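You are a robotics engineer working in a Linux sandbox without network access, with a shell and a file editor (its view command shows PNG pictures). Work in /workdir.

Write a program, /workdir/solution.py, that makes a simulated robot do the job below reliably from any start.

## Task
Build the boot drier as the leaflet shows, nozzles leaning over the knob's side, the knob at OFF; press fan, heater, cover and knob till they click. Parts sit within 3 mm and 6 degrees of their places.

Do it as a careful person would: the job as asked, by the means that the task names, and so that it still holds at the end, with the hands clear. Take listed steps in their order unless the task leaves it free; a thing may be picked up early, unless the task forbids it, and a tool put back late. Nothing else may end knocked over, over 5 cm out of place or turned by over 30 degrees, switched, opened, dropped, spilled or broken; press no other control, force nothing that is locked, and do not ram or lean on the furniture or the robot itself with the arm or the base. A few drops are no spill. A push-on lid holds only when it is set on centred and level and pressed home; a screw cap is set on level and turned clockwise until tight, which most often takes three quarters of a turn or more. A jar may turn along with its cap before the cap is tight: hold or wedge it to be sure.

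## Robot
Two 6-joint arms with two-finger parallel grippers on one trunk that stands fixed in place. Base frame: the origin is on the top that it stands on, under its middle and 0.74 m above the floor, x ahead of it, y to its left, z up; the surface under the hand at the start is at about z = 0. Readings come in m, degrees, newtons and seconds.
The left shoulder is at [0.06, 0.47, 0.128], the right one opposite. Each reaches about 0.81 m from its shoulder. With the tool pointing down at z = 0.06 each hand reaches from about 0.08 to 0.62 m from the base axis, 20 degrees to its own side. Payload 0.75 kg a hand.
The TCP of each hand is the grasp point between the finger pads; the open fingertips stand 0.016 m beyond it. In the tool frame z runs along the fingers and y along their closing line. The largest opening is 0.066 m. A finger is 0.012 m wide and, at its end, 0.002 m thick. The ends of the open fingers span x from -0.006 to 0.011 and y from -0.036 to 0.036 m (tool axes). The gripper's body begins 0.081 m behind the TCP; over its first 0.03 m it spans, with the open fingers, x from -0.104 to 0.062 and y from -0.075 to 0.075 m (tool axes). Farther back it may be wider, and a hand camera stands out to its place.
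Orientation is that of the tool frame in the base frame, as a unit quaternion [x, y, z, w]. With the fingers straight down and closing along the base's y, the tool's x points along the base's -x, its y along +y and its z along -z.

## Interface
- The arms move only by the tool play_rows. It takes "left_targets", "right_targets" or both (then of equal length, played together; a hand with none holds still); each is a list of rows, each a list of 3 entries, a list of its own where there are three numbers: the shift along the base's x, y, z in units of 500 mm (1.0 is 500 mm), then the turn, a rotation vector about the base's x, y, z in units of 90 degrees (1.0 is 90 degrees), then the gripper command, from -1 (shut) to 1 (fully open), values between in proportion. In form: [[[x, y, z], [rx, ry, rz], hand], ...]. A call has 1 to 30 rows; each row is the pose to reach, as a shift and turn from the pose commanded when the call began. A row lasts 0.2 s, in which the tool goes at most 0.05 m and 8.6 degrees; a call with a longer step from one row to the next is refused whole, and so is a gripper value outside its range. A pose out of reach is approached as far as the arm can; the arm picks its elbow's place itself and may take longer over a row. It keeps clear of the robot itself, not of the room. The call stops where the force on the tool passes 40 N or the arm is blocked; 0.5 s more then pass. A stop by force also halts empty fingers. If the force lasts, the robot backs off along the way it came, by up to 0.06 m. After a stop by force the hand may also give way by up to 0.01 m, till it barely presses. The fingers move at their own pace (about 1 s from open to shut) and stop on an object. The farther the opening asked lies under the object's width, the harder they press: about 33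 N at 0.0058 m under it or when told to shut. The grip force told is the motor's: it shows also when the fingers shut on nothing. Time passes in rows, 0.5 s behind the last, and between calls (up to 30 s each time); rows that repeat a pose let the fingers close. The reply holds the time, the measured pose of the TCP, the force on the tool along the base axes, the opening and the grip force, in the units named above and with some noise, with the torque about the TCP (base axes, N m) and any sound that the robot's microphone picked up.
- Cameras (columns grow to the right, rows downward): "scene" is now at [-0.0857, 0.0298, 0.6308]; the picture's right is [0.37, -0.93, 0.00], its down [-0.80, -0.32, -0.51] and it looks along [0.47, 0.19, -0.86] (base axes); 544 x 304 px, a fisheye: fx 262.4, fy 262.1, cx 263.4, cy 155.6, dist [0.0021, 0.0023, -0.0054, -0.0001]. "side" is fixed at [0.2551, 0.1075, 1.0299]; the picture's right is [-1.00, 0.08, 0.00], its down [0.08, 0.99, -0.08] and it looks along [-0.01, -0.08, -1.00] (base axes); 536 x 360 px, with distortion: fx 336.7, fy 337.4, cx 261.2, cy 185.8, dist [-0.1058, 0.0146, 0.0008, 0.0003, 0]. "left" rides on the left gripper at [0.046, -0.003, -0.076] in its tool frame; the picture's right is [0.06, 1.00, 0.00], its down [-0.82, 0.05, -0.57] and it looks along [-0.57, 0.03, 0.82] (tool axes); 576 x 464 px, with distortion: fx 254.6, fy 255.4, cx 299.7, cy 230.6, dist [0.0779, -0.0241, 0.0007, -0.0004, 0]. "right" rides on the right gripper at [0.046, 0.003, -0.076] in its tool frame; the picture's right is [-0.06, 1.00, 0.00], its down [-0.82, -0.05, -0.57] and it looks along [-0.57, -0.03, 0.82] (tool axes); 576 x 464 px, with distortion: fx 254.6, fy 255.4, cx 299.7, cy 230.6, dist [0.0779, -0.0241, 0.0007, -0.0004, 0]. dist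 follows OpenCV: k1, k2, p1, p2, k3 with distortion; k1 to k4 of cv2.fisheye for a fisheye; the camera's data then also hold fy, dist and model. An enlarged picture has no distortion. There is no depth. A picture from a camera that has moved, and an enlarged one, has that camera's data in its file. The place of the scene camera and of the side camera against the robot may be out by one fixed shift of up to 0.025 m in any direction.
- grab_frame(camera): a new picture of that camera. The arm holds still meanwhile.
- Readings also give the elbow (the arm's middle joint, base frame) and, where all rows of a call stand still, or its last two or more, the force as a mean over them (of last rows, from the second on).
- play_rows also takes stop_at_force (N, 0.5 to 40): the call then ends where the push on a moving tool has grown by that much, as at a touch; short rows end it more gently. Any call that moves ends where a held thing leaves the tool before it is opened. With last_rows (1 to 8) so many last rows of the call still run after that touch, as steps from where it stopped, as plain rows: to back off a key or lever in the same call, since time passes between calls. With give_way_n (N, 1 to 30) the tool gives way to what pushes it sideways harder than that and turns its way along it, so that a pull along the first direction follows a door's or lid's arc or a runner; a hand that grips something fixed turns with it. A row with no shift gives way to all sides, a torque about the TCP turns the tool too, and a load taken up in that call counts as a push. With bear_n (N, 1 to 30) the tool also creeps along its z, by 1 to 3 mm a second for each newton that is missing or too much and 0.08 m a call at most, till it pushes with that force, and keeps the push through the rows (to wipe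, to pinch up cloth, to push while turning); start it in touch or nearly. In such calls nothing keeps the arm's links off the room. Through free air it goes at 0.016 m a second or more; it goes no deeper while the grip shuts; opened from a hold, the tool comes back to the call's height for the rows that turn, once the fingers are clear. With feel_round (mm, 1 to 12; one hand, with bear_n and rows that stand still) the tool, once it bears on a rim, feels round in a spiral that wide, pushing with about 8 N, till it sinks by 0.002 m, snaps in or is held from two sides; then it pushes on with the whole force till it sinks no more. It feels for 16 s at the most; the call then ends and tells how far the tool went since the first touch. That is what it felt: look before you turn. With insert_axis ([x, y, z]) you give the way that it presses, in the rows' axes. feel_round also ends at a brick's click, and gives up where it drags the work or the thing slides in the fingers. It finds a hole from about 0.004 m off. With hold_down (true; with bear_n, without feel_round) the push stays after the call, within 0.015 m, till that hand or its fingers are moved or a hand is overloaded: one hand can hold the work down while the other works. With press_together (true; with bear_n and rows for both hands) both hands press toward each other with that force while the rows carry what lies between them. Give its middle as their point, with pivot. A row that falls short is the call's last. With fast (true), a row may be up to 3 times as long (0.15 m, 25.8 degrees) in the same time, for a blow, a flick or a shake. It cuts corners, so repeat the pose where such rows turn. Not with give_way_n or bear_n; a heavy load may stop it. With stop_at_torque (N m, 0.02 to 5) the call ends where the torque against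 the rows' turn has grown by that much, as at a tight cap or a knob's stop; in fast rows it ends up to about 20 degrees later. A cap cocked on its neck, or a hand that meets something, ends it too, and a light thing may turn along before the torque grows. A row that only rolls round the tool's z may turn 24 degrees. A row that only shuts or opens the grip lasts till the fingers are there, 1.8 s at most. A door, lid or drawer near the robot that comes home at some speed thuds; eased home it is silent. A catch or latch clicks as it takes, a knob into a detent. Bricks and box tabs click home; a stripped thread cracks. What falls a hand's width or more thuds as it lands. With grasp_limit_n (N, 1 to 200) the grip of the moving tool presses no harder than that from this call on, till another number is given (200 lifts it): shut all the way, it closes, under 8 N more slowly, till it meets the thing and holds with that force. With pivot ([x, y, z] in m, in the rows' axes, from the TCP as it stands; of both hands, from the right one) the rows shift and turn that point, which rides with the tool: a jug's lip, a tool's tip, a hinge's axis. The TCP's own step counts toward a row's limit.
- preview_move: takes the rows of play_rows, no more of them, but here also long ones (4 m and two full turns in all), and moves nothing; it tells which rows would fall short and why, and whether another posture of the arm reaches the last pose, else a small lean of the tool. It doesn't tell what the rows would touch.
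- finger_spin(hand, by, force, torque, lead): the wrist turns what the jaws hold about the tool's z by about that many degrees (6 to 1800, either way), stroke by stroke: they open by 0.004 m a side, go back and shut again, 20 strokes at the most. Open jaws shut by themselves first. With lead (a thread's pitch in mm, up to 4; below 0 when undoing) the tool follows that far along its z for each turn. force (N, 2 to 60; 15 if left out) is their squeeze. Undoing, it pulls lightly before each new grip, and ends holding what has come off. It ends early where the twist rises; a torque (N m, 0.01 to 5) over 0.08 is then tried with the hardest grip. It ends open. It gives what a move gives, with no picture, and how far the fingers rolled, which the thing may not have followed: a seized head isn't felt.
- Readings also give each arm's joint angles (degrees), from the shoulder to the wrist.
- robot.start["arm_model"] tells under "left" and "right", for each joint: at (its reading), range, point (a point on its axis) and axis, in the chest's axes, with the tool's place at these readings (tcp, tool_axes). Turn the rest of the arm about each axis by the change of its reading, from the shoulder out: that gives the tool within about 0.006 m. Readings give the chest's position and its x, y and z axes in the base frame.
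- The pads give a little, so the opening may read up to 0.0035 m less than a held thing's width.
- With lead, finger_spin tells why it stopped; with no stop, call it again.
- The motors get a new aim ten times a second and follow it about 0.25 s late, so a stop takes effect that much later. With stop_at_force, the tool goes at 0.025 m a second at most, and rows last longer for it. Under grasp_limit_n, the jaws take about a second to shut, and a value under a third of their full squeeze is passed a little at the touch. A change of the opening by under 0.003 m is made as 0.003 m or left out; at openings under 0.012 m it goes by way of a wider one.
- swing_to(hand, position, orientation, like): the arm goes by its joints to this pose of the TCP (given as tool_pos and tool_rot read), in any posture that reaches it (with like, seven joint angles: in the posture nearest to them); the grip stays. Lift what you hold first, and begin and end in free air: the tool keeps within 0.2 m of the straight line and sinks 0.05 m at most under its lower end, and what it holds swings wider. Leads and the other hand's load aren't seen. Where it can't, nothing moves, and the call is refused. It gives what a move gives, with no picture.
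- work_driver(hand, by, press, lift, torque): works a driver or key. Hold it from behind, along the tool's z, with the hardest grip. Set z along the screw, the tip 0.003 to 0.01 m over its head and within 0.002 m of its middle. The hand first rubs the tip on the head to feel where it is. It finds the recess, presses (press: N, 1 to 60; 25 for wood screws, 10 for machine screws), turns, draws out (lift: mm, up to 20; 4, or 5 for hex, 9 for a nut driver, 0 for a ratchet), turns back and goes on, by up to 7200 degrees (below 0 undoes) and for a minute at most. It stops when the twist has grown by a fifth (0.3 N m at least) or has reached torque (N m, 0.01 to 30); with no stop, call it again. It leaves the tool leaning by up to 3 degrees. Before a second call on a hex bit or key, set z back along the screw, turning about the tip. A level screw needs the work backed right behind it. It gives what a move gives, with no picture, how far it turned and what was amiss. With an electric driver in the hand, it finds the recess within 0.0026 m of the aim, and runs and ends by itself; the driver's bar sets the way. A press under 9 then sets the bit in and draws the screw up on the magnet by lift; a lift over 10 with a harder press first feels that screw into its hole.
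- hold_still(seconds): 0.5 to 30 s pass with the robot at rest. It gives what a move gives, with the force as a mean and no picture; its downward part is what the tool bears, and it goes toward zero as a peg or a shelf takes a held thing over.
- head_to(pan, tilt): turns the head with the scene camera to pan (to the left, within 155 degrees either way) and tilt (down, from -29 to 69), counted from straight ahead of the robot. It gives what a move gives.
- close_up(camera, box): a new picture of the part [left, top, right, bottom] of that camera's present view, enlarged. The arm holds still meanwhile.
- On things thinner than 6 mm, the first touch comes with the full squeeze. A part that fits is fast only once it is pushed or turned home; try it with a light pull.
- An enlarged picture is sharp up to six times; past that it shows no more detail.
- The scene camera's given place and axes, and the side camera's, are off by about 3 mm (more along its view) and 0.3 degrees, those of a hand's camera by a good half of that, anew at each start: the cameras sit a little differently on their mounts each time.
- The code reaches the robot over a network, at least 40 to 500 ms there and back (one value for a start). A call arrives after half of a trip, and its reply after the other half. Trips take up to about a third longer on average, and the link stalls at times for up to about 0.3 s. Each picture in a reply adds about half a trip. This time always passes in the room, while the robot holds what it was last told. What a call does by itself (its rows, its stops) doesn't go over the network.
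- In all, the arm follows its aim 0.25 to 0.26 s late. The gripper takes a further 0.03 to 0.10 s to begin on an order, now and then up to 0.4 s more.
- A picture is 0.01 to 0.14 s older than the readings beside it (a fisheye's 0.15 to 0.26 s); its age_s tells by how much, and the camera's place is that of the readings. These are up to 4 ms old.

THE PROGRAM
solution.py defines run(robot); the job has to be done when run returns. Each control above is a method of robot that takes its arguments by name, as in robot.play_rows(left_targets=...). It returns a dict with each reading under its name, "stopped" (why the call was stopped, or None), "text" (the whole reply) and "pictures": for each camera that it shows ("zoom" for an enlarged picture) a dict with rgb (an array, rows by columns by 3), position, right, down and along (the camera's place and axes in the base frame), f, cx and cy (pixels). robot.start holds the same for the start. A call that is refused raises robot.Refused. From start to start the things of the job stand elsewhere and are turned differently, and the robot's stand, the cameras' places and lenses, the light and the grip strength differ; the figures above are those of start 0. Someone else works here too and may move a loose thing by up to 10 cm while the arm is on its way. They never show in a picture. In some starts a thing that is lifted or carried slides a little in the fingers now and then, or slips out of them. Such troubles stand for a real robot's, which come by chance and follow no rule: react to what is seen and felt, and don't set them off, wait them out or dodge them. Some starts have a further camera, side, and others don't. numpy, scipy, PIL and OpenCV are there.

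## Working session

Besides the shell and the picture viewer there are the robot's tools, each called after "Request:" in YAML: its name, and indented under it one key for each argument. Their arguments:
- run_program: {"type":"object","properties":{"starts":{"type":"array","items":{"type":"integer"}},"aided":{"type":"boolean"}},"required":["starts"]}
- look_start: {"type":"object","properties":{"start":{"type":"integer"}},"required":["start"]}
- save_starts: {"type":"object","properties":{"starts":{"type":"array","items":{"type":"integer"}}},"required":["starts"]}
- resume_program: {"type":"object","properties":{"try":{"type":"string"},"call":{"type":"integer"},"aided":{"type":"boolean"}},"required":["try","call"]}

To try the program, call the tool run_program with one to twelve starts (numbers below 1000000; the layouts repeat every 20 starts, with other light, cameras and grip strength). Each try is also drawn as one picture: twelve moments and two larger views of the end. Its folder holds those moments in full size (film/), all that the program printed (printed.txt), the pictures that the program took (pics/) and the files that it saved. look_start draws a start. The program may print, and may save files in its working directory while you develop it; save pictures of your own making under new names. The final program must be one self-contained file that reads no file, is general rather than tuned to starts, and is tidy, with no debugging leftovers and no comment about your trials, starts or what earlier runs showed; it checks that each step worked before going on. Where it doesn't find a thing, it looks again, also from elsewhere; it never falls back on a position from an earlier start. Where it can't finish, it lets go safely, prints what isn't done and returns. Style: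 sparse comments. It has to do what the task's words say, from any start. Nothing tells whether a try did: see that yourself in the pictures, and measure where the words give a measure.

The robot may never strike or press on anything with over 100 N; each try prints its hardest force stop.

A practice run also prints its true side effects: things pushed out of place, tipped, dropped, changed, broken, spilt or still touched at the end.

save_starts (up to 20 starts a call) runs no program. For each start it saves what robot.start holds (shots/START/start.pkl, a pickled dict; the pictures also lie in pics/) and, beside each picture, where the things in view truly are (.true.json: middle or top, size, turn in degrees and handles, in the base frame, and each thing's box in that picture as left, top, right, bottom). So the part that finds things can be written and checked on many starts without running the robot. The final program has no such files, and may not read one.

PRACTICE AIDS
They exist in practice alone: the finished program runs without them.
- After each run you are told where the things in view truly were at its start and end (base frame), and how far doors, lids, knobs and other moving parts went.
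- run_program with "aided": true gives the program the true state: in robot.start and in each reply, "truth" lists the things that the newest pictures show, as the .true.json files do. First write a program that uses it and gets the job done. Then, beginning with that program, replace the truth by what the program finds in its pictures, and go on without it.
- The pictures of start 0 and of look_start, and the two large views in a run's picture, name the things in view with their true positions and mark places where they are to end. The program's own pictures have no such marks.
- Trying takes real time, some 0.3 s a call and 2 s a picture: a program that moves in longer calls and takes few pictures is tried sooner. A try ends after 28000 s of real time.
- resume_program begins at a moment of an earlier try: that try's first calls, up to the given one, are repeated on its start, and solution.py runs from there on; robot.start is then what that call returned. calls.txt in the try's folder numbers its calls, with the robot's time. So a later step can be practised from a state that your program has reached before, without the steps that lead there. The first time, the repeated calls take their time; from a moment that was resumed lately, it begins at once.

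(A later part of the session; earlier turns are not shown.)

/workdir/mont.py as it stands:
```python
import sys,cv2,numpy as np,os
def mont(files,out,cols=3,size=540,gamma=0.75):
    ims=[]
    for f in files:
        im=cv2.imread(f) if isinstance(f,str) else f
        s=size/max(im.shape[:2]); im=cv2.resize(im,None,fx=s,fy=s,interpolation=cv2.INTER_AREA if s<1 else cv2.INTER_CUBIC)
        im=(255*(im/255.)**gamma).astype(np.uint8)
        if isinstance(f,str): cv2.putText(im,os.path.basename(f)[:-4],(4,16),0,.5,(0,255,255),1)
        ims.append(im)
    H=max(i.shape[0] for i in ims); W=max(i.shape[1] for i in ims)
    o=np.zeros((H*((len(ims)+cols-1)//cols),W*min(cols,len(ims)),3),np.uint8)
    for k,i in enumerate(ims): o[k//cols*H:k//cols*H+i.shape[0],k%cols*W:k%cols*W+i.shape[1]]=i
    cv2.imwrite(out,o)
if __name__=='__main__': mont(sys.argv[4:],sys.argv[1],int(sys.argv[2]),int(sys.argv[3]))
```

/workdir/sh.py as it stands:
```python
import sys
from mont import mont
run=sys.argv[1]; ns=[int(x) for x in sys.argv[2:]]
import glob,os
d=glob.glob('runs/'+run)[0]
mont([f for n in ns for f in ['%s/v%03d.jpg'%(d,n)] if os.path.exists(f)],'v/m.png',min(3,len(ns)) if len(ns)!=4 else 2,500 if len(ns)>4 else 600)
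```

Request:
run_program:
  starts: [1,10,11,12,13,14,15,16,17,18,19,0]

```text
start 1: the program ran to its end; ended at 997 s after 619 calls; force stops 0; side effects: none; picture: runs/019_start1/film.png
truly, at the start (base frame, m): drier case middle [0.32, 0.025, 0.034], turned -90.0 degrees; air filter middle [0.41, 0.19, 0.024], turned -90.0 degrees; air tube middle [0.447, -0.257, 0.061], turned 94.0 degrees; toe nozzle middle [0.371, 0.307, 0.04], turned 78.0 degrees; air tube middle [0.208, -0.04, 0.061], turned -78.0 degrees; toe nozzle middle [0.296, -0.273, 0.04], turned 74.0 degrees; fan wheel middle [0.318, 0.195, 0.021], turned 149.0 degrees; heater block middle [0.269, 0.298, 0.015], turned -180.0 degrees; drier cover middle [0.34, -0.165, 0.022], turned 0.0 degrees; timer knob middle [0.195, 0.311, 0.013], turned -142.0 degrees; drier kit board middle [0.34, 0.025, 0.008], turned -90.0 degrees; drier leaflet middle [0.603, 0.022, 0.133], turned -92.0 degrees
truly, at the end (base frame, m): drier case middle [0.32, 0.024, 0.034], turned -90.0 degrees; air filter middle [0.345, 0.097, 0.036], turned 90.0 degrees; air tube middle [0.344, -0.036, 0.12], turned 90.0 degrees; toe nozzle middle [0.334, 0.085, 0.189], turned -90.0 degrees; air tube middle [0.345, 0.085, 0.12], turned -90.0 degrees; toe nozzle middle [0.334, -0.036, 0.189], turned -90.0 degrees; fan wheel middle [0.345, 0.032, 0.039], turned -120.0 degrees; heater block middle [0.345, -0.038, 0.035], turned -90.0 degrees; drier cover middle [0.345, 0.024, 0.071], turned -90.0 degrees; timer knob middle [0.275, -0.036, 0.049], turned -91.0 degrees
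Trouble: the nozzle isn't where it was
The boot drier is built.
fil fan hea cov tub tub noz noz kno calls 619 pics 221 sim 992 real 1403

start 10: the program ran to its end; ended at 1001 s after 603 calls; force stops 0; side effects: none; picture: runs/019_start10/film.png
truly, at the start (base frame, m): drier case middle [0.32, 0.025, 0.034], turned -90.0 degrees; air filter middle [0.41, 0.19, 0.024], turned -90.0 degrees; air tube middle [0.254, -0.285, 0.061], turned 5.0 degrees; toe nozzle middle [0.339, 0.326, 0.04], turned 27.0 degrees; air tube middle [0.132, -0.203, 0.014], turned -69.0 degrees; toe nozzle middle [0.164, -0.016, 0.018], turned -60.0 degrees; fan wheel middle [0.314, 0.249, 0.021], turned -179.0 degrees; heater block middle [0.41, 0.25, 0.023], turned -90.0 degrees; drier cover middle [0.34, -0.165, 0.022], turned 0.0 degrees; timer knob middle [0.223, 0.286, 0.015], turned 27.0 degrees; drier kit board middle [0.34, 0.025, 0.008], turned -90.0 degrees; drier leaflet middle [0.618, 0.048, 0.133], turned -90.0 degrees
truly, at the end (base frame, m): drier case middle [0.32, 0.025, 0.034], turned -90.0 degrees; air filter middle [0.344, 0.097, 0.036], turned 90.0 degrees; air tube middle [0.345, 0.084, 0.12], turned -90.0 degrees; toe nozzle middle [0.334, 0.084, 0.189], turned -91.0 degrees; air tube middle [0.344, -0.036, 0.12], turned -90.0 degrees; toe nozzle middle [0.333, -0.036, 0.189], turned -90.0 degrees; fan wheel middle [0.345, 0.033, 0.039], turned -60.0 degrees; heater block middle [0.345, -0.037, 0.035], turned -90.0 degrees; drier cover middle [0.345, 0.025, 0.071], turned -90.0 degrees; timer knob middle [0.275, -0.035, 0.051], turned -92.0 degrees
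The boot drier is built.
fil fan hea cov tub tub noz noz kno calls 603 pics 211 sim 995 real 1401

start 11: the program ran to its end; ended at 1021 s after 629 calls; force stops 0; side effects: none; picture: runs/019_start11/film.png
truly, at the start (base frame, m): drier case middle [0.22, 0.038, 0.034], turned -59.0 degrees; air filter middle [0.41, 0.19, 0.024], turned -90.0 degrees; air tube middle [0.43, -0.28, 0.061], turned -90.0 degrees; toe nozzle middle [0.394, 0.317, 0.04], turned -123.0 degrees; air tube middle [0.365, -0.242, 0.061], turned 11.0 degrees; toe nozzle middle [0.26, -0.28, 0.04], turned -90.0 degrees; fan wheel middle [0.201, 0.245, 0.02], turned -38.0 degrees; heater block middle [0.395, 0.253, 0.015], turned -179.0 degrees; drier cover middle [0.34, -0.165, 0.022], turned 0.0 degrees; timer knob middle [0.294, 0.285, 0.015], turned 17.0 degrees; drier kit board middle [0.34, 0.025, 0.008], turned -90.0 degrees; drier leaflet middle [0.609, -0.058, 0.133], turned -92.0 degrees
truly, at the end (base frame, m): drier case middle [0.222, 0.037, 0.034], turned -59.0 degrees; air filter middle [0.206, 0.112, 0.036], turned -59.0 degrees; air tube middle [0.274, -0.002, 0.12], turned -59.0 degrees; toe nozzle middle [0.202, 0.096, 0.189], turned -59.0 degrees; air tube middle [0.211, 0.101, 0.12], turned 121.0 degrees; toe nozzle middle [0.265, -0.008, 0.189], turned -59.0 degrees; fan wheel middle [0.238, 0.057, 0.039], turned 31.0 degrees; heater block middle [0.275, -0.003, 0.035], turned -59.0 degrees; drier cover middle [0.243, 0.05, 0.071], turned -59.0 degrees; timer knob middle [0.213, -0.038, 0.049], turned -59.0 degrees
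Trouble: stopped in row 7 (left hand): the held thing left the tool; the commanded pose is now the measured one
The boot drier is built.
fil fan hea cov tub tub noz noz kno calls 629 pics 231 sim 1018 real 1490

start 12: the program ran to its end; ended at 1113 s after 639 calls; force stops 0; side effects: none; picture: runs/019_start12/film.png
truly, at the start (base frame, m): drier case middle [0.311, 0.043, 0.034], turned 130.0 degrees; air filter middle [0.41, 0.19, 0.024], turned -90.0 degrees; air tube middle [0.383, -0.257, 0.061], turned 81.0 degrees; toe nozzle middle [0.379, 0.326, 0.04], turned -48.0 degrees; air tube middle [0.327, -0.272, 0.061], turned 33.0 degrees; toe nozzle middle [0.253, -0.255, 0.04], turned -172.0 degrees; fan wheel middle [0.243, 0.222, 0.021], turned 97.0 degrees; heater block middle [0.344, 0.246, 0.015], turned 178.0 degrees; drier cover middle [0.34, -0.165, 0.022], turned 0.0 degrees; timer knob middle [0.199, 0.287, 0.014], turned -135.0 degrees; drier kit board middle [0.34, 0.025, 0.008], turned -90.0 degrees; drier leaflet middle [0.612, -0.037, 0.133], turned -93.0 degrees
truly, at the end (base frame, m): drier case middle [0.31, 0.04, 0.034], turned 130.0 degrees; air filter middle [0.338, -0.03, 0.036], turned -50.0 degrees; air tube middle [0.33, -0.021, 0.12], turned -50.0 degrees; toe nozzle middle [0.26, 0.076, 0.189], turned 131.0 degrees; air tube middle [0.252, 0.069, 0.12], turned 130.0 degrees; toe nozzle middle [0.338, -0.016, 0.189], turned 130.0 degrees; fan wheel middle [0.296, 0.018, 0.039], turned -170.0 degrees; heater block middle [0.251, 0.072, 0.035], turned 130.0 degrees; drier cover middle [0.291, 0.025, 0.071], turned -50.0 degrees; timer knob middle [0.306, 0.116, 0.049], turned 130.0 degrees
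The boot drier is built.
fil fan hea cov tub tub noz noz kno calls 639 pics 240 sim 1107 real 1585

start 13: the program ran to its end; ended at 900 s after 580 calls; force stops 0; side effects: none; picture: runs/019_start13/film.png
truly, at the start (base frame, m): drier case middle [0.27, -0.025, 0.034], turned -90.0 degrees; air filter middle [0.36, 0.14, 0.024], turned -90.0 degrees; air tube middle [0.348, -0.303, 0.061], turned -45.0 degrees; toe nozzle middle [0.341, 0.277, 0.04], turned 134.0 degrees; air tube middle [0.274, -0.3, 0.061], turned -10.0 degrees; toe nozzle middle [0.178, -0.314, 0.04], turned 85.0 degrees; fan wheel middle [0.167, 0.155, 0.021], turned -5.0 degrees; heater block middle [0.272, 0.125, 0.015], turned -173.0 degrees; drier cover middle [0.29, -0.215, 0.022], turned 0.0 degrees; timer knob middle [0.148, 0.272, 0.014], turned 126.0 degrees; drier kit board middle [0.29, -0.025, 0.008], turned -90.0 degrees; drier leaflet middle [0.541, -0.004, 0.133], turned -89.0 degrees
truly, at the end (base frame, m): drier case middle [0.271, -0.025, 0.034], turned -90.0 degrees; air filter middle [0.295, 0.048, 0.036], turned 90.0 degrees; air tube middle [0.295, -0.085, 0.12], turned -90.0 degrees; toe nozzle middle [0.284, 0.035, 0.189], turned -90.0 degrees; air tube middle [0.295, 0.035, 0.12], turned -90.0 degrees; toe nozzle middle [0.285, -0.084, 0.189], turned -90.0 degrees; fan wheel middle [0.295, -0.017, 0.039], turned -180.0 degrees; heater block middle [0.295, -0.087, 0.035], turned -90.0 degrees; drier cover middle [0.295, -0.025, 0.071], turned -90.0 degrees; timer knob middle [0.225, -0.085, 0.049], turned -89.0 degrees
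Trouble: the heater isn't where it was
The boot drier is built.
fil fan hea cov tub tub noz noz kno? + kno calls 580 pics 222 sim 896 real 1312

start 14: the program ran to its end; ended at 1050 s after 664 calls; force stops 0; side effects: none; picture: runs/019_start14/film.png
truly, at the start (base frame, m): drier case middle [0.27, -0.025, 0.034], turned -90.0 degrees; air filter middle [0.36, 0.14, 0.024], turned -90.0 degrees; air tube middle [0.395, -0.291, 0.061], turned 169.0 degrees; toe nozzle middle [0.341, 0.276, 0.04], turned 50.0 degrees; air tube middle [0.087, -0.078, 0.014], turned 78.0 degrees; toe nozzle middle [0.18, -0.3, 0.04], turned 87.0 degrees; fan wheel middle [0.189, 0.174, 0.021], turned -10.0 degrees; heater block middle [0.401, 0.208, 0.015], turned -24.0 degrees; drier cover middle [0.29, -0.215, 0.022], turned 0.0 degrees; timer knob middle [0.262, 0.12, 0.015], turned 160.0 degrees; drier kit board middle [0.29, -0.025, 0.008], turned -90.0 degrees; drier leaflet middle [0.559, -0.053, 0.133], turned -92.0 degrees
truly, at the end (base frame, m): drier case middle [0.272, -0.019, 0.034], turned -91.0 degrees; air filter middle [0.298, 0.053, 0.036], turned 89.0 degrees; air tube middle [0.298, 0.041, 0.12], turned -91.0 degrees; toe nozzle middle [0.287, 0.041, 0.189], turned -91.0 degrees; air tube middle [0.295, -0.08, 0.12], turned 88.0 degrees; toe nozzle middle [0.285, -0.079, 0.189], turned -92.0 degrees; fan wheel middle [0.297, -0.012, 0.039], turned 89.0 degrees; heater block middle [0.295, -0.082, 0.035], turned 89.0 degrees; drier cover middle [0.297, -0.02, 0.071], turned 89.0 degrees; timer knob middle [0.225, -0.078, 0.049], turned -91.0 degrees
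The boot drier is built.
fil? fil fan hea cov tub tub noz noz kno calls 664 pics 230 sim 1045 real 1579

start 15: the program ran to its end; ended at 968 s after 592 calls; force stops 0; side effects: none; picture: runs/019_start15/film.png
truly, at the start (base frame, m): drier case middle [0.244, 0.055, 0.032], turned 175.0 degrees; air filter middle [0.41, 0.19, 0.024], turned -90.0 degrees; air tube middle [0.435, -0.256, 0.061], turned -175.0 degrees; toe nozzle middle [0.405, 0.32, 0.04], turned -90.0 degrees; air tube middle [0.294, -0.268, 0.061], turned 47.0 degrees; toe nozzle middle [0.207, -0.263, 0.04], turned -28.0 degrees; fan wheel middle [0.194, 0.278, 0.019], turned -83.0 degrees; heater block middle [0.302, 0.232, 0.015], turned 178.0 degrees; drier cover middle [0.37, -0.135, 0.022], turned -164.0 degrees; timer knob middle [0.249, 0.165, 0.015], turned 6.0 degrees; drier kit board middle [0.34, 0.025, 0.008], turned -90.0 degrees; drier leaflet middle [0.613, 0.026, 0.133], turned -87.0 degrees
truly, at the end (base frame, m): drier case middle [0.245, 0.055, 0.032], turned 176.0 degrees; air filter middle [0.315, 0.025, 0.035], turned -5.0 degrees; air tube middle [0.182, 0.035, 0.118], turned 175.0 degrees; toe nozzle middle [0.181, 0.045, 0.187], turned 175.0 degrees; air tube middle [0.301, 0.025, 0.12], turned 176.0 degrees; toe nozzle middle [0.3, 0.035, 0.189], turned 176.0 degrees; fan wheel middle [0.251, 0.03, 0.037], turned 147.0 degrees; heater block middle [0.181, 0.035, 0.033], turned 176.0 degrees; drier cover middle [0.243, 0.03, 0.07], turned -4.0 degrees; timer knob middle [0.189, 0.105, 0.047], turned 174.0 degrees
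The boot drier is built.
fil fan? + fan hea cov tub tub noz noz kno calls 592 pics 220 sim 963 real 1403

start 16: the program ran to its end; ended at 879 s after 574 calls; force stops 0; side effects: none; picture: runs/019_start16/film.png
truly, at the start (base frame, m): drier case middle [0.228, 0.021, 0.032], turned -158.0 degrees; air filter middle [0.41, 0.19, 0.024], turned -90.0 degrees; air tube middle [0.43, -0.28, 0.061], turned -90.0 degrees; toe nozzle middle [0.405, 0.32, 0.04], turned -90.0 degrees; air tube middle [0.355, -0.28, 0.061], turned -90.0 degrees; toe nozzle middle [0.189, -0.282, 0.038], turned -4.0 degrees; fan wheel middle [0.238, 0.329, 0.021], turned 34.0 degrees; heater block middle [0.215, 0.24, 0.015], turned 168.0 degrees; drier cover middle [0.34, -0.165, 0.022], turned 0.0 degrees; timer knob middle [0.349, 0.262, 0.015], turned -115.0 degrees; drier kit board middle [0.34, 0.025, 0.008], turned -90.0 degrees; drier leaflet middle [0.605, 0.019, 0.133], turned -91.0 degrees
truly, at the end (base frame, m): drier case middle [0.227, 0.021, 0.032], turned -158.0 degrees; air filter middle [0.303, 0.026, 0.036], turned -158.0 degrees; air tube middle [0.178, -0.023, 0.117], turned -158.0 degrees; toe nozzle middle [0.172, -0.013, 0.186], turned -158.0 degrees; air tube middle [0.29, 0.021, 0.12], turned 21.0 degrees; toe nozzle middle [0.285, 0.03, 0.189], turned -159.0 degrees; fan wheel middle [0.243, 0.001, 0.038], turned -69.0 degrees; heater block middle [0.178, -0.025, 0.032], turned -159.0 degrees; drier cover middle [0.235, -0.002, 0.07], turned -158.0 degrees; timer knob middle [0.154, 0.041, 0.046], turned -159.0 degrees
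The boot drier is built.
fil fan? + fan hea cov tub tub noz noz kno calls 574 pics 209 sim 876 real 1294

start 17: the program ran to its end; ended at 1082 s after 533 calls; force stops 0; side effects: none; picture: runs/019_start17/film.png
truly, at the start (base frame, m): drier case middle [0.311, 0.101, 0.034], turned -168.0 degrees; air filter middle [0.41, 0.24, 0.024], turned -90.0 degrees; air tube middle [0.43, -0.23, 0.061], turned -90.0 degrees; toe nozzle middle [0.376, 0.368, 0.04], turned -29.0 degrees; air tube middle [0.33, -0.199, 0.061], turned 136.0 degrees; toe nozzle middle [0.26, -0.23, 0.04], turned -90.0 degrees; fan wheel middle [0.207, 0.27, 0.021], turned -59.0 degrees; heater block middle [0.453, 0.303, 0.015], turned -10.0 degrees; drier cover middle [0.341, -0.072, 0.022], turned 171.0 degrees; timer knob middle [0.303, 0.33, 0.015], turned 172.0 degrees; drier kit board middle [0.34, 0.075, 0.008], turned -90.0 degrees; drier leaflet middle [0.612, 0.107, 0.133], turned -94.0 degrees
truly, at the end (base frame, m): drier case middle [0.31, 0.101, 0.034], turned -168.0 degrees; air filter middle [0.385, 0.093, 0.036], turned -168.0 degrees; air tube middle [0.257, 0.064, 0.12], turned 12.0 degrees; toe nozzle middle [0.372, 0.1, 0.189], turned -168.0 degrees; air tube middle [0.374, 0.09, 0.12], turned -168.0 degrees; toe nozzle middle [0.255, 0.075, 0.189], turned -168.0 degrees; fan wheel middle [0.323, 0.079, 0.039], turned -168.0 degrees; heater block middle [0.254, 0.064, 0.035], turned 12.0 degrees; drier cover middle [0.315, 0.077, 0.071], turned -168.0 degrees; timer knob middle [0.242, 0.133, 0.049], turned -167.0 degrees
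The boot drier is built.
fil fan hea cov tub tub noz noz kno calls 533 pics 201 sim 1070 real 1467

start 18: the program ran to its end; ended at 1023 s after 617 calls; force stops 0; side effects: none; picture: runs/019_start18/film.png
truly, at the start (base frame, m): drier case middle [0.32, 0.075, 0.034], turned -90.0 degrees; air filter middle [0.41, 0.24, 0.024], turned -90.0 degrees; air tube middle [0.315, -0.226, 0.061], turned -84.0 degrees; toe nozzle middle [0.405, 0.37, 0.04], turned -90.0 degrees; air tube middle [0.207, 0.013, 0.061], turned -24.0 degrees; toe nozzle middle [0.225, -0.217, 0.04], turned -172.0 degrees; fan wheel middle [0.293, 0.326, 0.021], turned -111.0 degrees; heater block middle [0.231, 0.214, 0.015], turned 178.0 degrees; drier cover middle [0.34, -0.115, 0.022], turned 0.0 degrees; timer knob middle [0.209, 0.336, 0.015], turned -66.0 degrees; drier kit board middle [0.34, 0.075, 0.008], turned -90.0 degrees; drier leaflet middle [0.602, 0.113, 0.133], turned -89.0 degrees
truly, at the end (base frame, m): drier case middle [0.32, 0.074, 0.034], turned -90.0 degrees; air filter middle [0.344, 0.147, 0.036], turned 90.0 degrees; air tube middle [0.344, 0.014, 0.12], turned -90.0 degrees; toe nozzle middle [0.335, 0.134, 0.189], turned -90.0 degrees; air tube middle [0.345, 0.134, 0.12], turned -90.0 degrees; toe nozzle middle [0.335, 0.014, 0.189], turned -90.0 degrees; fan wheel middle [0.344, 0.082, 0.039], turned -61.0 degrees; heater block middle [0.344, 0.012, 0.035], turned 90.0 degrees; drier cover middle [0.344, 0.074, 0.071], turned 90.0 degrees; timer knob middle [0.274, 0.015, 0.049], turned -90.0 degrees
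The boot drier is built.
fil fan hea cov tub tub noz noz kno calls 617 pics 217 sim 1017 real 1449

start 19: the program ran to its end; ended at 1057 s after 665 calls; force stops 0; side effects: none; picture: runs/019_start19/film.png
truly, at the start (base frame, m): drier case middle [0.265, 0.018, 0.034], turned -24.0 degrees; air filter middle [0.41, 0.19, 0.024], turned -90.0 degrees; air tube middle [0.405, -0.272, 0.061], turned -30.0 degrees; toe nozzle middle [0.428, 0.279, 0.04], turned 56.0 degrees; air tube middle [0.144, -0.259, 0.018], turned 17.0 degrees; toe nozzle middle [0.293, -0.269, 0.04], turned -33.0 degrees; fan wheel middle [0.317, 0.186, 0.021], turned -118.0 degrees; heater block middle [0.214, 0.251, 0.015], turned 177.0 degrees; drier cover middle [0.34, -0.165, 0.022], turned 0.0 degrees; timer knob middle [0.339, 0.296, 0.015], turned 18.0 degrees; drier kit board middle [0.34, 0.025, 0.008], turned -90.0 degrees; drier leaflet middle [0.607, 0.113, 0.133], turned -87.0 degrees
truly, at the end (base frame, m): drier case middle [0.266, 0.018, 0.034], turned -24.0 degrees; air filter middle [0.21, 0.071, 0.036], turned -24.0 degrees; air tube middle [0.221, 0.066, 0.12], turned -25.0 degrees; toe nozzle middle [0.217, 0.057, 0.189], turned -25.0 degrees; air tube middle [0.331, 0.016, 0.12], turned -24.0 degrees; toe nozzle middle [0.327, 0.006, 0.189], turned -24.0 degrees; fan wheel middle [0.268, 0.044, 0.039], turned -114.0 degrees; heater block middle [0.332, 0.015, 0.035], turned 156.0 degrees; drier cover middle [0.276, 0.041, 0.071], turned -24.0 degrees; timer knob middle [0.302, -0.048, 0.049], turned -25.0 degrees
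Trouble: out of reach
The boot drier is built.
fil fan hea cov tub tub noz noz kno calls 665 pics 244 sim 1053 real 1527

start 0: the program ran to its end; ended at 1587 s after 900 calls; force stops 1, the hardest at 40 N; side effects: none; picture: runs/019_start0/film.png
truly, at the start (base frame, m): drier case middle [0.269, 0.042, 0.034], turned 23.0 degrees; air filter middle [0.41, 0.19, 0.024], turned -90.0 degrees; air tube middle [0.446, -0.273, 0.061], turned 100.0 degrees; toe nozzle middle [0.455, 0.272, 0.04], turned 17.0 degrees; air tube middle [0.374, -0.266, 0.061], turned -155.0 degrees; toe nozzle middle [0.234, -0.273, 0.04], turned -96.0 degrees; fan wheel middle [0.231, 0.214, 0.021], turned 120.0 degrees; heater block middle [0.378, 0.248, 0.015], turned -178.0 degrees; drier cover middle [0.34, -0.165, 0.022], turned 0.0 degrees; timer knob middle [0.305, 0.273, 0.015], turned -54.0 degrees; drier kit board middle [0.34, 0.025, 0.008], turned -90.0 degrees; drier leaflet middle [0.613, 0.127, 0.133], turned -94.0 degrees
truly, at the end (base frame, m): drier case middle [0.269, 0.042, 0.034], turned 23.0 degrees; air filter middle [0.193, 0.037, 0.036], turned -158.0 degrees; air tube middle [0.314, 0.087, 0.12], turned -158.0 degrees; toe nozzle middle [0.208, 0.032, 0.189], turned 22.0 degrees; air tube middle [0.204, 0.042, 0.12], turned 22.0 degrees; toe nozzle middle [0.319, 0.077, 0.189], turned 22.0 degrees; fan wheel middle [0.252, 0.061, 0.039], turned -38.0 degrees; heater block middle [0.316, 0.088, 0.035], turned 23.0 degrees; drier cover middle [0.259, 0.064, 0.071], turned 22.0 degrees; timer knob middle [0.341, 0.023, 0.049], turned 22.0 degrees
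Trouble: stopped in row 3 (right hand): the force on the tool passed its limit at 40 N (the readings are from after the stop); the commanded pose is now the measured one
Trouble: out of reach
Trouble: the nozzle isn't where it was
The boot drier is built.
fil fan hea cov? + + cov? cov tub tub noz noz kno calls 900 pics 333 sim 1580 real 2117
```

```bash
cd /workdir && f=runs/019_start10/log.txt; n=$(grep -n "INSERT knob" $f | tail -1 | cut -d: -f1); tail -n +$n $f | grep -v -E "obs v[0-9]+ (case|board|cover|tube|nozzle|fan|heater|filter)" | cut -c1-150
```

```text
536 914 INSERT knob lean 20
538 926   swing l 3 [-69.7  30.4  75.4  10.9  62.6 133.3] err [-0.  -0.   0.4 -0.1 -0.4  0.1]
540 926    obs v187 knob True 0.66 248 [-0.  -0.   0.1  0.1 -0.  -0.2] 
540 926  sight [ 2.1 -1.  28.5 -0.6 -0.1 -0.3]
541 928   glide l [ 0.8  2.1 -8.7  0.  -0.6  0.3] err [-0.1 -0.1 -0.5  0.  -0.  -0.2] F [-0.6  0.8 -1. ] 
543 928    obs v189 knob True 0.68 249 [-0.   0.   0.1  0.   0.  -0.1] 
543 928  sight [-0.4  0.  19.5 -0.1 -0.  -0.4]
544 931   glide l [-0.1 -0.4 -5.7  0.  -0.1  0.4] err [ 0.  -0.7  0.3 -0.  -0.  -0.2] F [-0.4  1.2 -1.5] 
546 931    obs v191 knob True 0.68 248 [ 0.  -0.  -0.   0.  -0.1 -0.1] 
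546 931  sight [ 0.4 -0.  14.2  0.1 -0.  -0.3]
546 931  bear 11
547 933   glide l [ 0.   0.4 -2.5  0.   0.1  0.3] err [-0.4 -0.5  0.   0.1 -0.  -0.3] F [0.2 2.2 0.6] push 0
548 934   glide l [ 0.4  0.5 -2.5 -0.1  0.   0.3] err [ 0.8 -0.1  0.8  0.1 -0.1 -0. ] F [-0.1 -1.2  1.7] push 0
549 936   glide l [-0.8  0.1 -2.5 -0.1  0.1  0. ] err [ 0.4 -0.  -1.  -0.1  0.2  0.1] F [ 1.5 -2.1  1.7] push 0
550 937   glide l [ 0.   0.  -2.5  0.1 -0.2 -0.1] err [-0.3  0.3 -0.  -0.1  0.1 -0. ] F [ 0.6 -1.1  2.1] push 0
551 938   glide l [ 0.   0.  -2.5  0.1 -0.1  0. ] err [ 0.3 -0.4 -0.4 -0.   0.1  0.1] F [ 0.1 -1.   1.2] push 0
552 939   glide l [ 0.   0.  -2.5  0.  -0.1 -0.1] err [ 0.3 -0.3  1.4 -0.3 -0.1 -0.1] F [-0.7 -1.   5.5] push 0
553 941   glide l [ 0.   0.  -2.5  0.3  0.1  0.1] err [-0.2 -0.1  2.6 -0.2 -0.1 -0.2] F [-4.5  9.2  3.9] push 0
554 942   glide l [ 0.   0.  -1.   0.2  0.1  0.2] err [ 0.1  0.1  0.9 -0.2  0.2  0. ] F [-1.3  5.   4.7] push 5
555 943   glide l [ 0.   0.  -1.   0.2 -0.2 -0. ] err [ 0.1  0.2  0.9 -0.1  0.3  0.1] F [-0.4  1.9  7.6] push 8
556 945   glide l [ 0.   0.  -1.   0.1 -0.3 -0.1] err [-0.1 -0.   0.7 -0.2  0.2 -0.1] F [-0.1 -0.8 12.2] push 12
559 946    obs v193 knob True 0.77 248 [ 0.   0.  -0.2 -0.1 -0.3 -0.3] 
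559 946  sight [ 0.  -0.2 -0.  -0.2 -0.3 -0.4]
559 946  bear 21.912000000000003
560 948   glide l [ 0.  -0.1 -2.5  0.2 -0.5  0.1] err [ 0.5 -0.5  2.2 -0.1  0.1  0.1] F [-0.7  0.5  9.5] push 0
561 949   glide l [ 0.   0.  -1.   0.1 -0.1 -0.1] err [ 0.   0.2  0.5 -0.4  0.  -0.2] F [-0.1  1.4 12.6] push 10
562 951   glide l [ 0.   0.  -1.   0.4 -0.   0.2] err [-0.1  0.2  1.1 -0.3  0.  -0. ] F [-0.8  1.9 12.1] push 14
563 952   glide l [ 0.   0.  -1.   0.3 -0.   0. ] err [-0.2  0.2  1.  -0.4  0.2  0.1] F [ 0.9 -1.8 16.8] push 17
564 953   glide l [ 0.   0.  -1.   0.4 -0.2 -0.1] err [-0.1  0.3  1.1 -0.3  0.3  0.2] F [ 2.1 -6.2 16.5] push 21
565 954   glide l [ 0.   0.  -1.   0.3 -0.3 -0.2] err [ 0.1  0.1  0.6 -0.2  0.2 -0.1] F [ 5.2 -8.4 18.9] push 24
566 956   glide l [ 0.   0.  -1.   0.2 -0.2  0.1] err [ 0.   0.   1.  -0.3  0.4 -0.1] F [ 3.8 -5.3 19.7] push 28
567 957   glide l [ 0.   0.  -1.   0.3 -0.4  0.1] err [ 0.   0.1  1.  -0.2  0.5 -0.2] F [ 4.  -6.5 22.2] push 31
570 958    obs v195 knob True 0.77 248 [ 0.1 -0.  -0.2  0.  -0.2 -0.2] 
570 958  sight [-0.8 -0.3 -1.2 -0.3 -0.4 -1. ]
570 958  bear 22.044
571 961   glide l [ 0.1 -1.  -2.5  0.4 -0.8  0.5] err [ 0.1 -0.   3.7 -0.4  0.  -0. ] F [-2.3  6.2  2.5] push 0
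572 962   glide l [ 0.   0.  -1.   0.4 -0.   0. ] err [-0.2  0.   1.  -0.3  0.1  0.1] F [-1.4  5.2  4.3] push 5
573 963   glide l [ 0.   0.  -1.   0.3 -0.1 -0.1] err [-0.1  0.   0.9 -0.2  0.2  0.1] F [ 0.2 -0.1  8.2] push 8
574 965   glide l [ 0.   0.  -1.   0.2 -0.2 -0.1] err [-0.  -0.   0.9 -0.2  0.2  0.1] F [-0.4  0.5 10.1] push 12
575 966   glide l [ 0.   0.  -1.   0.2 -0.2 -0.1] err [ 0.   0.1  0.9 -0.2  0.3  0.2] F [-1.4  1.1 13.4] push 15
576 967   glide l [ 0.   0.  -1.   0.2 -0.3 -0.2] err [ 0.1  0.2  0.9 -0.1  0.4  0.3] F [ 0.4 -1.8 18.2] push 19
577 968   glide l [ 0.   0.  -1.   0.1 -0.4 -0.3] err [ 0.1  0.4  1.1 -0.2  0.7  0.4] F [ 3.1 -7.  16.1] push 22
578 970 TEXT play_rows [] None snap
578 970   glide l [ 0.   0.  -1.   0.2 -0.7 -0.4] err [ 0.1  0.1  0.3 -0.5  0.7  0.2] F [ 3.9 -9.1 22.9] push 26
579 971 TEXT play_rows [] None pop
581 971    obs v197 knob True 0.77 248 [ 0.1 -0.1 -0.2  0.  -0.1 -0.2] 
581 971  sight [ 0.2 -0.3 -0.7  0.  -0.9 -0.6]
582 974   grip 39 -> 39.0 [ 0.  -0.5 -0.7]
583 977   glide l [ 0.  0. 31.  0.  0.  0.] err [ 0.8  0.5 -1.3  0.1  0.1 -0.1] F [ 0.2 -1.8 -0.5] 
585 977  sight 
585 977    obs v199 knob True 0.83 184 [-0.3 -0.1 -1.8  0.  -0.  -1.5] 
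585 977    obs v198 knob True 0.48 28 [ 1.  -0.7  0.3 -0.   0.5  0.2] 
585 977 SEATED knob snap True done True [ 0.4  0.   0.7 -0.4 -0.  -1.3]
588 993   swing l 2 [  0.2 -36.3 111.8  -0.  104.4   0.3] err [ 0.2  0.1 -0.2 -0.  -0.1  0.3]
603 995    obs v211 knob True 0.78 179 [  6.8  -0.9 -10.1   0.1   0.7   0.2] 
603 995 SURVEY []
603 995 END filter [-0.3  0.3  0.6  1.2 -0.4  0. ]
603 995 END fan [-0.  -0.  -0.  -0.1 -0.  -0.3]
603 995 END heater [-0.1  0.1  0.3 -0.6 -0.1  0.1]
603 995 END cover [ 0.1  0.1  0.2 -0.  -0.1 -0.1]
603 995 END tube [ 0.1 -0.1  0.5  0.2  0.1 -0.1]
603 995 END tube [ 0.5 -0.  -0.   0.   0.1  0.1]
603 995 END nozzle [ 0.  -0.   0.5  0.2 -0.1 -0.4]
603 995 END nozzle [ 0.4 -0.   0.3  0.5 -0.1  0.1]
603 995 END knob [ 0.3 -0.   0.9 -1.1  0.  -1.1]
```

```bash
cd /workdir && cat runs/01[0-9]*/log.txt | grep TEXT | cut -d' ' -f3- | cut -c1-140 | sort | uniq -c | sort -rn | head -20; grep -l " pop" runs/*/log.txt; f=runs/019_start0/log.txt; grep -n -E "PICK|SET |INSERT|TROUBLE|SEATED|PRESS|SURVEY|JUMP|TEXT" $f | cut -c1-150
```

```text
     96 TEXT play_rows [] None snap
      1 TEXT play_rows [] stopped in row 8 (right hand): the held thing left the tool; the commanded pose is now the measured one None
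      1 TEXT play_rows [] stopped in row 8 (left hand): the held thing left the tool; the commanded pose is now the measured one None
      1 TEXT play_rows [] stopped in row 7 (left hand): the held thing left the tool; the commanded pose is now the measured one None
      1 TEXT play_rows [] stopped in row 3 (right hand): the force on the tool passed its limit at 40 N (the readings are from after the stop); the 
      1 TEXT play_rows [] None pop
runs/019_start10/log.txt
15:19 16 SURVEY []
73:37 94 PICK left filter 8 lean 1 [406.5 195.6  23.5] tilt 1
94:52 122 INSERT filter lean 2
145:81 168 SEATED filter snap False done True [ 0.4  0.2  0.6  0.9  0.1 -0.2]
146:81 168 PICK left fan 16 lean 0 [223.9 219.3  20.8] tilt 0
164:94 195 INSERT fan lean 0
216:127 251 TEXT play_rows [] None snap
234:134 261 SEATED fan snap True done True [ 0.  -0.   0.4 -0.2  0.4 -0.5]
235:134 261 PICK left heater 56 lean 55 [371.1 254.1  15. ] tilt 90
254:149 293 SET heater [400. 420.   0.]
270:163 326 PICK left heater 18 lean 0 [400.  419.8  16.8] tilt 0
286:176 351 INSERT heater lean 0
331:204 398 TEXT play_rows [] None snap
349:211 410 SEATED heater snap True done True [-0.1  0.2  0.4  0.5 -0.3  1. ]
351:212 419 PICK right cover 12 lean 10 [ 335.2 -158.9   22.4] tilt 0
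368:226 447 INSERT cover lean 10
377:229 455 INSERT cover lean 10
453:272 513 SEATED cover snap False done False [ 0.6  3.   1.1  3.5  0.2 -0.2]
454:272 513 PRESS
482:294 542 TEXT play_rows [] stopped in row 3 (right hand): the force on the tool passed its limit at 40 N (the readings are from after the stop); th
483:294 542 TROUBLE ('stopped in row 3 (right hand): the force on the tool passed its limit at 40 N (the readings are from after the stop); the comman
493:313 560 SURVEY []
494:313 560 PRESS
526:342 612    obs v127 case+ True 0.49 128 [-1.8 -2.4  0.9 -2.4 -0.4 -0.4] JUMP from 0.41
533:342 612 SEATED cover snap False done False [ 0.2  4.3  2.5  5.3 -0.2 -0.7]
535:344 622 PICK left cover 40 lean 4 [250.5  73.7  73.1] tilt 4
557:359 650 INSERT cover lean 2
598:387 686 TEXT play_rows [] None snap
616:394 694 SEATED cover snap True done True [ 0.1 -0.3  0.6  0.6 -0.3 -0.2]
618:395 703 PICK right tube 36 lean 15 [ 371.4 -258.9   60.9] tilt 0
636:409 730 INSERT tube lean 15
697:440 784 SEATED tube snap False done True [ 0.  -0.2  0.5  0.1  0.3  0.1]
698:440 784 PICK right tube 28 lean 30 [ 444.4 -264.9   61.1] tilt 0
717:455 814 INSERT tube lean 30
957:574 996 TROUBLE ('out of reach',)
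958:574 996 TROUBLE ('out of reach',)
967:592 1013 SURVEY []
968:592 1013 PICK left tube 28 lean 1 [308.4  94.  120.2] tilt 1
990:608 1053 INSERT tube lean 0
1001:612 1063 INSERT tube lean 0
1078:647 1116 SEATED tube snap False done True [-0.2  0.  -0.2  0.   0.5  0.1]
1080:648 1124 PICK right nozzle 43 lean 15 [ 233.4 -267.6   40.3] tilt 0
1085:652 1137 TROUBLE ("the nozzle isn't where it was",)
1096:672 1156 SURVEY []
1097:672 1156 PICK left nozzle 43 lean 0 [447.1 282.4  40. ] tilt 0
1115:686 1191 INSERT nozzle lean 0
1185:718 1244 SEATED nozzle snap False done True [-0.  -0.  -0.   0.2 -0.  -0.3]
1187:720 1254 PICK right nozzle 43 lean 56 [ 297.2 -242.8   24.8] tilt 71
1203:734 1279 SET nozzle [ 120.  -110.3    0. ]
1221:750 1317 PICK left nozzle 43 lean 15 [ 120.4 -119.8   34.2] tilt 0
1238:765 1348 INSERT nozzle lean 15
1309:795 1397 SEATED nozzle snap False done True [ 0.3 -0.3  0.7  0.2 -0.1 -0.1]
1310:795 1397 PICK left knob 30 lean 9 [296.5 280.5  15.6] tilt 1
1327:810 1428 SET knob [ 120. -140.    0.]
1332:814 1443 SET knob [ 120. -140.    0.]
1350:832 1485 PICK right knob 30 lean 20 [ 119.5 -139.1    9.1] tilt 1
1368:848 1515 INSERT knob lean 20
1408:876 1560 TEXT play_rows [] None snap
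1424:883 1568 SEATED knob snap True done True [-0.1 -0.  -0.6  0.1 -0.1 -0.4]
1432:900 1580 SURVEY []
```

```bash
cd /workdir && f=runs/019_start0/log.txt; sed -n '368,483p' $f | grep -v -E "obs v[0-9]+ (case|board)" | cut -c1-140
```

```text
226 447 INSERT cover lean 10
227 455   swing r 2 [  73.6   44.8   43.2  -12.1   86.8 -129.2] err [ 0.1 -0.5  0.4  0.  -0.1  0.3]
229 455    obs v86 cover True 0.58 798 [ 0.2  0.2 -6.5  0.4 -0.1 -0.2] 
229 455    obs v85 cover True 0.83 187 [ 0.2 -1.4 -1.5  0.3 -0.4 -0.2] 
229 455  sight [-0.1  3.4 30.2  0.3 -0.8 -0.4]
229 455 INSERT cover lean 10
230 460   swing r 1 [  73.5   45.7   40.5  -11.7   89.3 -130.4] err [ 0.1 -0.2  0.2  0.  -0.1 -0.1]
232 460    obs v88 cover True 0.58 801 [-0.   0.1  0.  -0.   0.1  0.2] 
232 460    obs v87 cover True 0.77 189 [ 0.1 -0.2 -0.7  0.1 -0.3 -0.2] 
232 460  sight [-0.7  2.7 35.2 -0.1 -0.2  0.3]
233 464   glide r [  1.8  -2.1 -18.   -0.    0.2  -0.3] err [-1.2  0.8  1.   0.3 -0.1  0. ] F [-0.2 -2.8 -1.3] 
235 464    obs v90 cover True 0.59 800 [-0.1  0.   0.1 -0.1  0.2  0.2] 
235 464    obs v89 cover True 0.79 181 [ 0.4 -0.5 -0.3  0.  -0.  -0.1] 
235 464  sight [-0.3  3.2 17.6 -0.  -0.   0.1]
236 468   glide r [ 1.6 -2.8 -6.4 -0.   0.  -0.1] err [0.5 0.4 1.  0.2 0.  0.1] F [0.1 3.1 0.1] 
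238 468    obs v92 cover True 0.60 799 [-0.   0.   0.  -0.   0.1  0.2] 
238 468    obs v91 cover True 0.78 179 [-0.2  0.3 -0.2  0.  -0.  -0.1] 
238 468  sight [ 0.9  2.5 11.6 -0.1 -0.   0.1]
239 471   glide r [ 0.2 -2.6 -1.4  0.   0.1 -0.1] err [ 0.2  0.  -1.  -0.   0.1  0.2] F [-0.5 -2.5 -1.9] 
241 471    obs v94 cover True 0.60 799 [-0.   0.   0.  -0.   0.1  0.2] 
241 471    obs v93 cover True 0.80 179 [ 0.2 -0.4 -0.4  0.1 -0.1 -0.1] 
241 471  sight [ 0.3  1.9  8.5 -0.2  0.   0.2]
242 474   glide r [ 0.5 -2.   1.7  0.2  0.1 -0.2] err [-0.2 -0.4 -2.2 -0.2  0.1 -0.1] F [-0.4 -2.4 -1.3] 
244 474    obs v96 cover True 0.60 799 [-0.   0.   0.  -0.   0.1  0.2] 
244 474    obs v95 cover True 0.79 178 [ 0.2  0.2 -0.3  0.  -0.  -0.1] 
244 474  sight [-0.2  1.8  7.3 -0.2  0.2 -0. ]
244 474  bear 11
245 477   glide r [ 0.8 -1.8 -2.5  0.3 -0.1  0. ] err [ 0.1  0.5  3.5  0.   0.1 -0.1] F [ 1.   6.1 -0.3] push 0
246 479   glide r [ 0.   0.  -1.  -0.  -0.1  0.1] err [-0.7 -0.6 -1.6 -0.   0.3  0. ] F [0.1 0.8 0.1] push 4
247 480   glide r [ 0.6  0.1 -2.5  0.  -0.3 -0. ] err [-0.5  1.3  2.9  0.2 -0.1  0. ] F [1.  2.  1.8] push 0
248 481   glide r [ 0.   0.  -1.  -0.2  0.1 -0. ] err [-0.   0.6  0.7  0.1 -0.1 -0.2] F [-1.6 -3.5  4.3] push 4
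249 483   glide r [ 0.1 -0.5 -1.  -0.1  0.1  0.2] err [-0.2  0.4  0.9  0.1 -0.  -0.2] F [1.4 2.6 3.2] push 8
250 484   glide r [ 0.1 -0.4 -1.  -0.1  0.   0.2] err [-1.4  0.4 -1.2  0.2  0.5 -0.6] F [1.7 8.5 6.8] push 11
251 486   glide r [ 0.8 -0.8 -1.  -0.2 -0.5  0.6] err [-0.7  0.6  0.7  0.2  0.5 -0.6] F [3.  8.  8.1] push 11
252 487   glide r [ 0.7 -0.6 -1.  -0.2 -0.5  0.6] err [-0.6  0.5  1.   0.3  0.4 -0.5] F [ 3.2  6.8 11.6] push 15
255 488    obs v98 cover True 0.59 772 [ 0.1  0.8  0.2  1.8 -0.3  0.5] 
255 488    obs v97 cover True 0.71 179 [ 0.2  0.1 -0.8  0.2 -0.2 -0.5] 
255 488  sight [-0.5  4.8  2.9  1.9 -0.8 -0.1]
255 488  bear 21.78
256 492   glide r [ 2.2 -3.2 -2.5 -0.3 -0.5  0.4] err [-0.7  1.4  3.3  0.3  0.  -0.1] F [2.7 9.2 2.2] push 0
257 493   glide r [ 0.  -0.1 -1.  -0.3 -0.   0.1] err [ 0.3  0.4  1.3  0.1 -0.  -0.1] F [-1.5 -9.1  3. ] push 4
258 495   glide r [ 0.1 -0.3 -1.  -0.1  0.   0.1] err [-0.7  0.3  0.4  0.1  0.1 -0.4] F [-1.6 -2.2  8.7] push 8
259 496   glide r [ 0.3 -0.5 -1.  -0.1 -0.1  0.4] err [-0.6 -0.1  0.6  0.1  0.2 -0.4] F [2.  7.3 9.5] push 11
260 498   glide r [ 0.2 -0.2 -1.  -0.1 -0.2  0.4] err [-0.2 -0.2  0.6  0.3  0.4 -0.3] F [1.8 2.  7.8] push 15
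261 499   glide r [ 0.  -0.  -1.  -0.3 -0.4  0.3] err [ 0.1 -0.1  1.   0.4  0.4 -0.4] F [ 1.1  2.  17. ] push 18
262 500   glide r [-0.   0.  -1.  -0.4 -0.4  0.4] err [-0.   0.1  1.2  0.4  0.4 -0.4] F [ 1.7  0.7 17.1] push 22
263 502   glide r [-0.   0.  -1.  -0.4 -0.4  0.4] err [ 0.   0.1  1.   0.4  0.4 -0.4] F [ 0.  -1.3 17.3] push 25
264 503   glide r [ 0.  -0.  -1.  -0.4 -0.4  0.4] err [-0.  -0.1  1.   0.5  0.5 -0.3] F [ 1.  -0.8 19.1] push 29
265 504   glide r [-0.   0.  -1.  -0.5 -0.5  0.3] err [ 0.  -0.1  1.   0.5  0.5 -0.3] F [ 1.6  2.3 24.4] push 32
268 506    obs v100 cover True 0.60 780 [-0.1  0.1  0.2  0.1  0.2  0.1] 
268 506    obs v99 cover True 0.71 178 [ 0.1  0.  -0.3  0.  -0.1 -0.3] 
268 506  sight [-0.1  4.3  2.4  2.3 -0.8 -0.1]
269 509   grip 21 -> 21.5 [-0.2 -1.2 -0.6]
270 513   glide r [ 0.  0. 35.  0.  0.  0.] err [-0.1  1.4  1.   0.2 -0.1  0.3] F [0.9 2.6 0.8] 
272 513  sight 
272 513    obs v102 cover True 0.70 876 [-0.8  2.9  1.5  3.5  1.4  0.1] 
272 513    obs v101 cover True 0.66 214 [-0.3  1.7  0.8 -0.5  0.1 -0.5] 
272 513 SEATED cover snap False done False [ 0.6  3.   1.1  3.5  0.2 -0.2]
272 513 PRESS
273 517   grip 0 -> 0.0 [1.5 3.4 1.7]
274 519   swing r 1 [  73.5   45.    43.5  -11.2   86.8 -129.5] err [ 0.1  0.6 -0.2 -0.  -0.   0.2]
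276 519  sight 
277 523   glide r [ 1.4 -3.4 -6.1  0.5  0.1  0.1] err [ 0.4  0.1 -1.5 -0.2  0.1 -0.1] F [ 2.3  4.6 -0.1] 
279 523  sight 
280 525   glide r [ 0.2 -2.6 -3.7  0.3  0.   0.1] err [ 0.1  0.4  1.8  0.3  0.1 -0.1] F [0.1 0.9 0.5] 
282 525  sight 
282 525  bear 33
283 528   glide r [ 0.6 -2.2 -2.5  0.  -0.  -0.1] err [-0.   0.3  3.3  0.3  0.   0.1] F [2.1 8.3 2.3] push 0
284 529   glide r [-0.   0.  -1.  -0.3 -0.  -0.1] err [ 0.1  0.   1.1  0.2 -0.   0.1] F [-1.2 -8.5  3.2] push 4
285 530   glide r [-0.   0.  -1.  -0.2  0.  -0.1] err [-0.1  0.   0.9  0.2  0.1  0.1] F [-1.2  3.   8.4] push 8
286 532   glide r [-0.   0.  -1.  -0.2 -0.1 -0.1] err [-0.2  0.1  0.9  0.2  0.1  0.1] F [ 0.3  1.9 10.2] push 12
287 533   glide r [-0.   0.  -1.  -0.2 -0.1 -0.1] err [-0.7  0.4  0.5  0.2  0.1  0.1] F [ 2.2  4.9 11.9] push 15
288 534   glide r [-0.   0.  -1.  -0.2 -0.1 -0.1] err [-0.8  0.2  0.8 -0.1  0.2 -0. ] F [-0.5 -1.9 13.9] push 18
289 536   glide r [ 0.5 -0.3 -1.   0.1 -0.2  0. ] err [-0.5  0.2  0.9 -0.1  0.2 -0.1] F [ 3.   7.3 17.7] push 22
290 537   glide r [ 0.4 -0.2 -1.   0.1 -0.2  0.1] err [-0.4  0.1  1.   0.2  0.5 -0.1] F [ 3.4  7.  19.1] push 25
291 538   glide r [ 0.4 -0.2 -1.  -0.2 -0.5  0.1] err [-0.3  0.2  1.1  0.2  0.5 -0.1] F [ 1.7  0.9 21.8] push 29
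292 540   glide r [ 0.3 -0.1 -1.  -0.2 -0.5  0.1] err [-0.3 -0.1  0.9  0.3  0.5 -0.2] F [ 2.7  4.8 28.8] push 32
293 541   glide r [ 0.2 -0.1 -1.  -0.3 -0.5  0.2] err [-0.2  0.1  1.1  0.3  0.5 -0.2] F [ 2.3  2.  30.1] push 36
294 542 TEXT play_rows [] stopped in row 3 (right hand): the force on the tool passed its limit at 40 N (the readings are from after the sto
294 542 TROUBLE ('stopped in row 3 (right hand): the force on the tool passed its limit at 40 N (the readings are from after the stop); the 
```

```bash
cd /workdir && f=runs/019_start0/log.txt; sed -n '351,412p' $f | grep -E "obs|sight|in hand" | cut -c1-120; python3 sh.py 019_start0 93 94 99 100
```

```text
216 432    obs v80 board+ True 0.46 584 [ 1.6  2.4  1.4  0.1 -0.1 -0.1] 
216 432    obs v80 tube True 0.56 127 [ 0.5  0.6  0.3 -0.  -0.5  0.3] 
216 432    obs v80 cover True 0.72 912 [-0.  -0.1  0.3 -0.1  0.2 -0.1] 
218 435    obs v81 cover True 0.69 967 [ 0.1  0.3  0.3 -0.1  0.1 -0.1] 
220 438    obs v82 cover True 0.66 933 [-0.   0.1 -0.3 -0.1  0.  -0. ] 
226 447    obs v83 cover True 0.60 393 [0.4 0.  0.6 0.  0.2 0.3] 
226 447    obs v84 cover True 0.56 206 [-1.1 -0.5 -0.1  0.  -0.2 -0.1] 
226 447  in hand [-0.5 -0.  -0.4  0.1 -0.2 -0.3]
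229 455    obs v85 case+ True 0.32 145 [-0.3 -0.2  0.1  0.   0.1 -0.1] 
229 455    obs v86 board+ True 0.60 42 [ 0.2 -0.4 -0.6  0.3  0.1  0. ] 
229 455    obs v86 cover True 0.58 798 [ 0.2  0.2 -6.5  0.4 -0.1 -0.2] 
229 455    obs v85 cover True 0.83 187 [ 0.2 -1.4 -1.5  0.3 -0.4 -0.2] 
229 455    obs v85 case True 0.39 142 [-0.2 -0.1  0.2  0.  -0.  -0. ] 
229 455    obs v86 case True 0.42 65 [-0.1 -0.3  0.4 -0.  -0.1 -0.2] 
229 455  sight [-0.1  3.4 30.2  0.3 -0.8 -0.4]
232 460    obs v87 case+ True 0.36 118 [-0.1 -0.1  0.1  0.   0.  -0. ] 
232 460    obs v88 board+ True 0.61 44 [ 0.6 -0.2 -0.5  0.1 -0.1  0. ] 
232 460    obs v88 cover True 0.58 801 [-0.   0.1  0.  -0.   0.1  0.2] 
232 460    obs v87 cover True 0.77 189 [ 0.1 -0.2 -0.7  0.1 -0.3 -0.2] 
232 460    obs v87 case True 0.39 152 [-0.1 -0.1  0.1  0.   0.  -0. ] 
232 460    obs v88 case True 0.51 54 [-0.2 -0.1  0.  -0.   0.  -0.1] 
232 460  sight [-0.7  2.7 35.2 -0.1 -0.2  0.3]
235 464    obs v90 cover True 0.59 800 [-0.1  0.   0.1 -0.1  0.2  0.2] 
235 464    obs v89 cover True 0.79 181 [ 0.4 -0.5 -0.3  0.  -0.  -0.1] 
235 464    obs v89 case True 0.42 128 [-0.  -0.   0.1  0.   0.   0. ] 
235 464    obs v90 case True 0.55 65 [-0.   0.1  0.   0.1 -0.  -0.2] 
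235 464  sight [-0.3  3.2 17.6 -0.  -0.   0.1]
238 468    obs v92 cover True 0.60 799 [-0.   0.   0.  -0.   0.1  0.2] 
238 468    obs v91 cover True 0.78 179 [-0.2  0.3 -0.2  0.  -0.  -0.1] 
238 468    obs v91 case True 0.42 125 [-0. -0.  0.  0.  0.  0.] 
238 468    obs v92 case True 0.59 59 [ 0.   0.1 -0.2  0.1  0.  -0.1] 
238 468  sight [ 0.9  2.5 11.6 -0.1 -0.   0.1]
241 471    obs v94 cover True 0.60 799 [-0.   0.   0.  -0.   0.1  0.2] 
241 471    obs v93 cover True 0.80 179 [ 0.2 -0.4 -0.4  0.1 -0.1 -0.1] 
241 471    obs v93 case True 0.38 117 [-0. -0.  0.  0.  0.  0.] 
241 471    obs v94 case True 0.50 63 [-0.   0.  -0.1  0.1  0.  -0.1] 
241 471  sight [ 0.3  1.9  8.5 -0.2  0.   0.2]
244 474    obs v96 cover True 0.60 799 [-0.   0.   0.  -0.   0.1  0.2] 
244 474    obs v95 cover True 0.79 178 [ 0.2  0.2 -0.3  0.  -0.  -0.1] 
244 474    obs v95 case True 0.38 137 [-0.1 -0.   0.   0.  -0.   0. ] 
244 474    obs v96 case True 0.55 60 [-0.1 -0.  -0.1  0.1  0.  -0.1] 
244 474  sight [-0.2  1.8  7.3 -0.2  0.2 -0. ]
```

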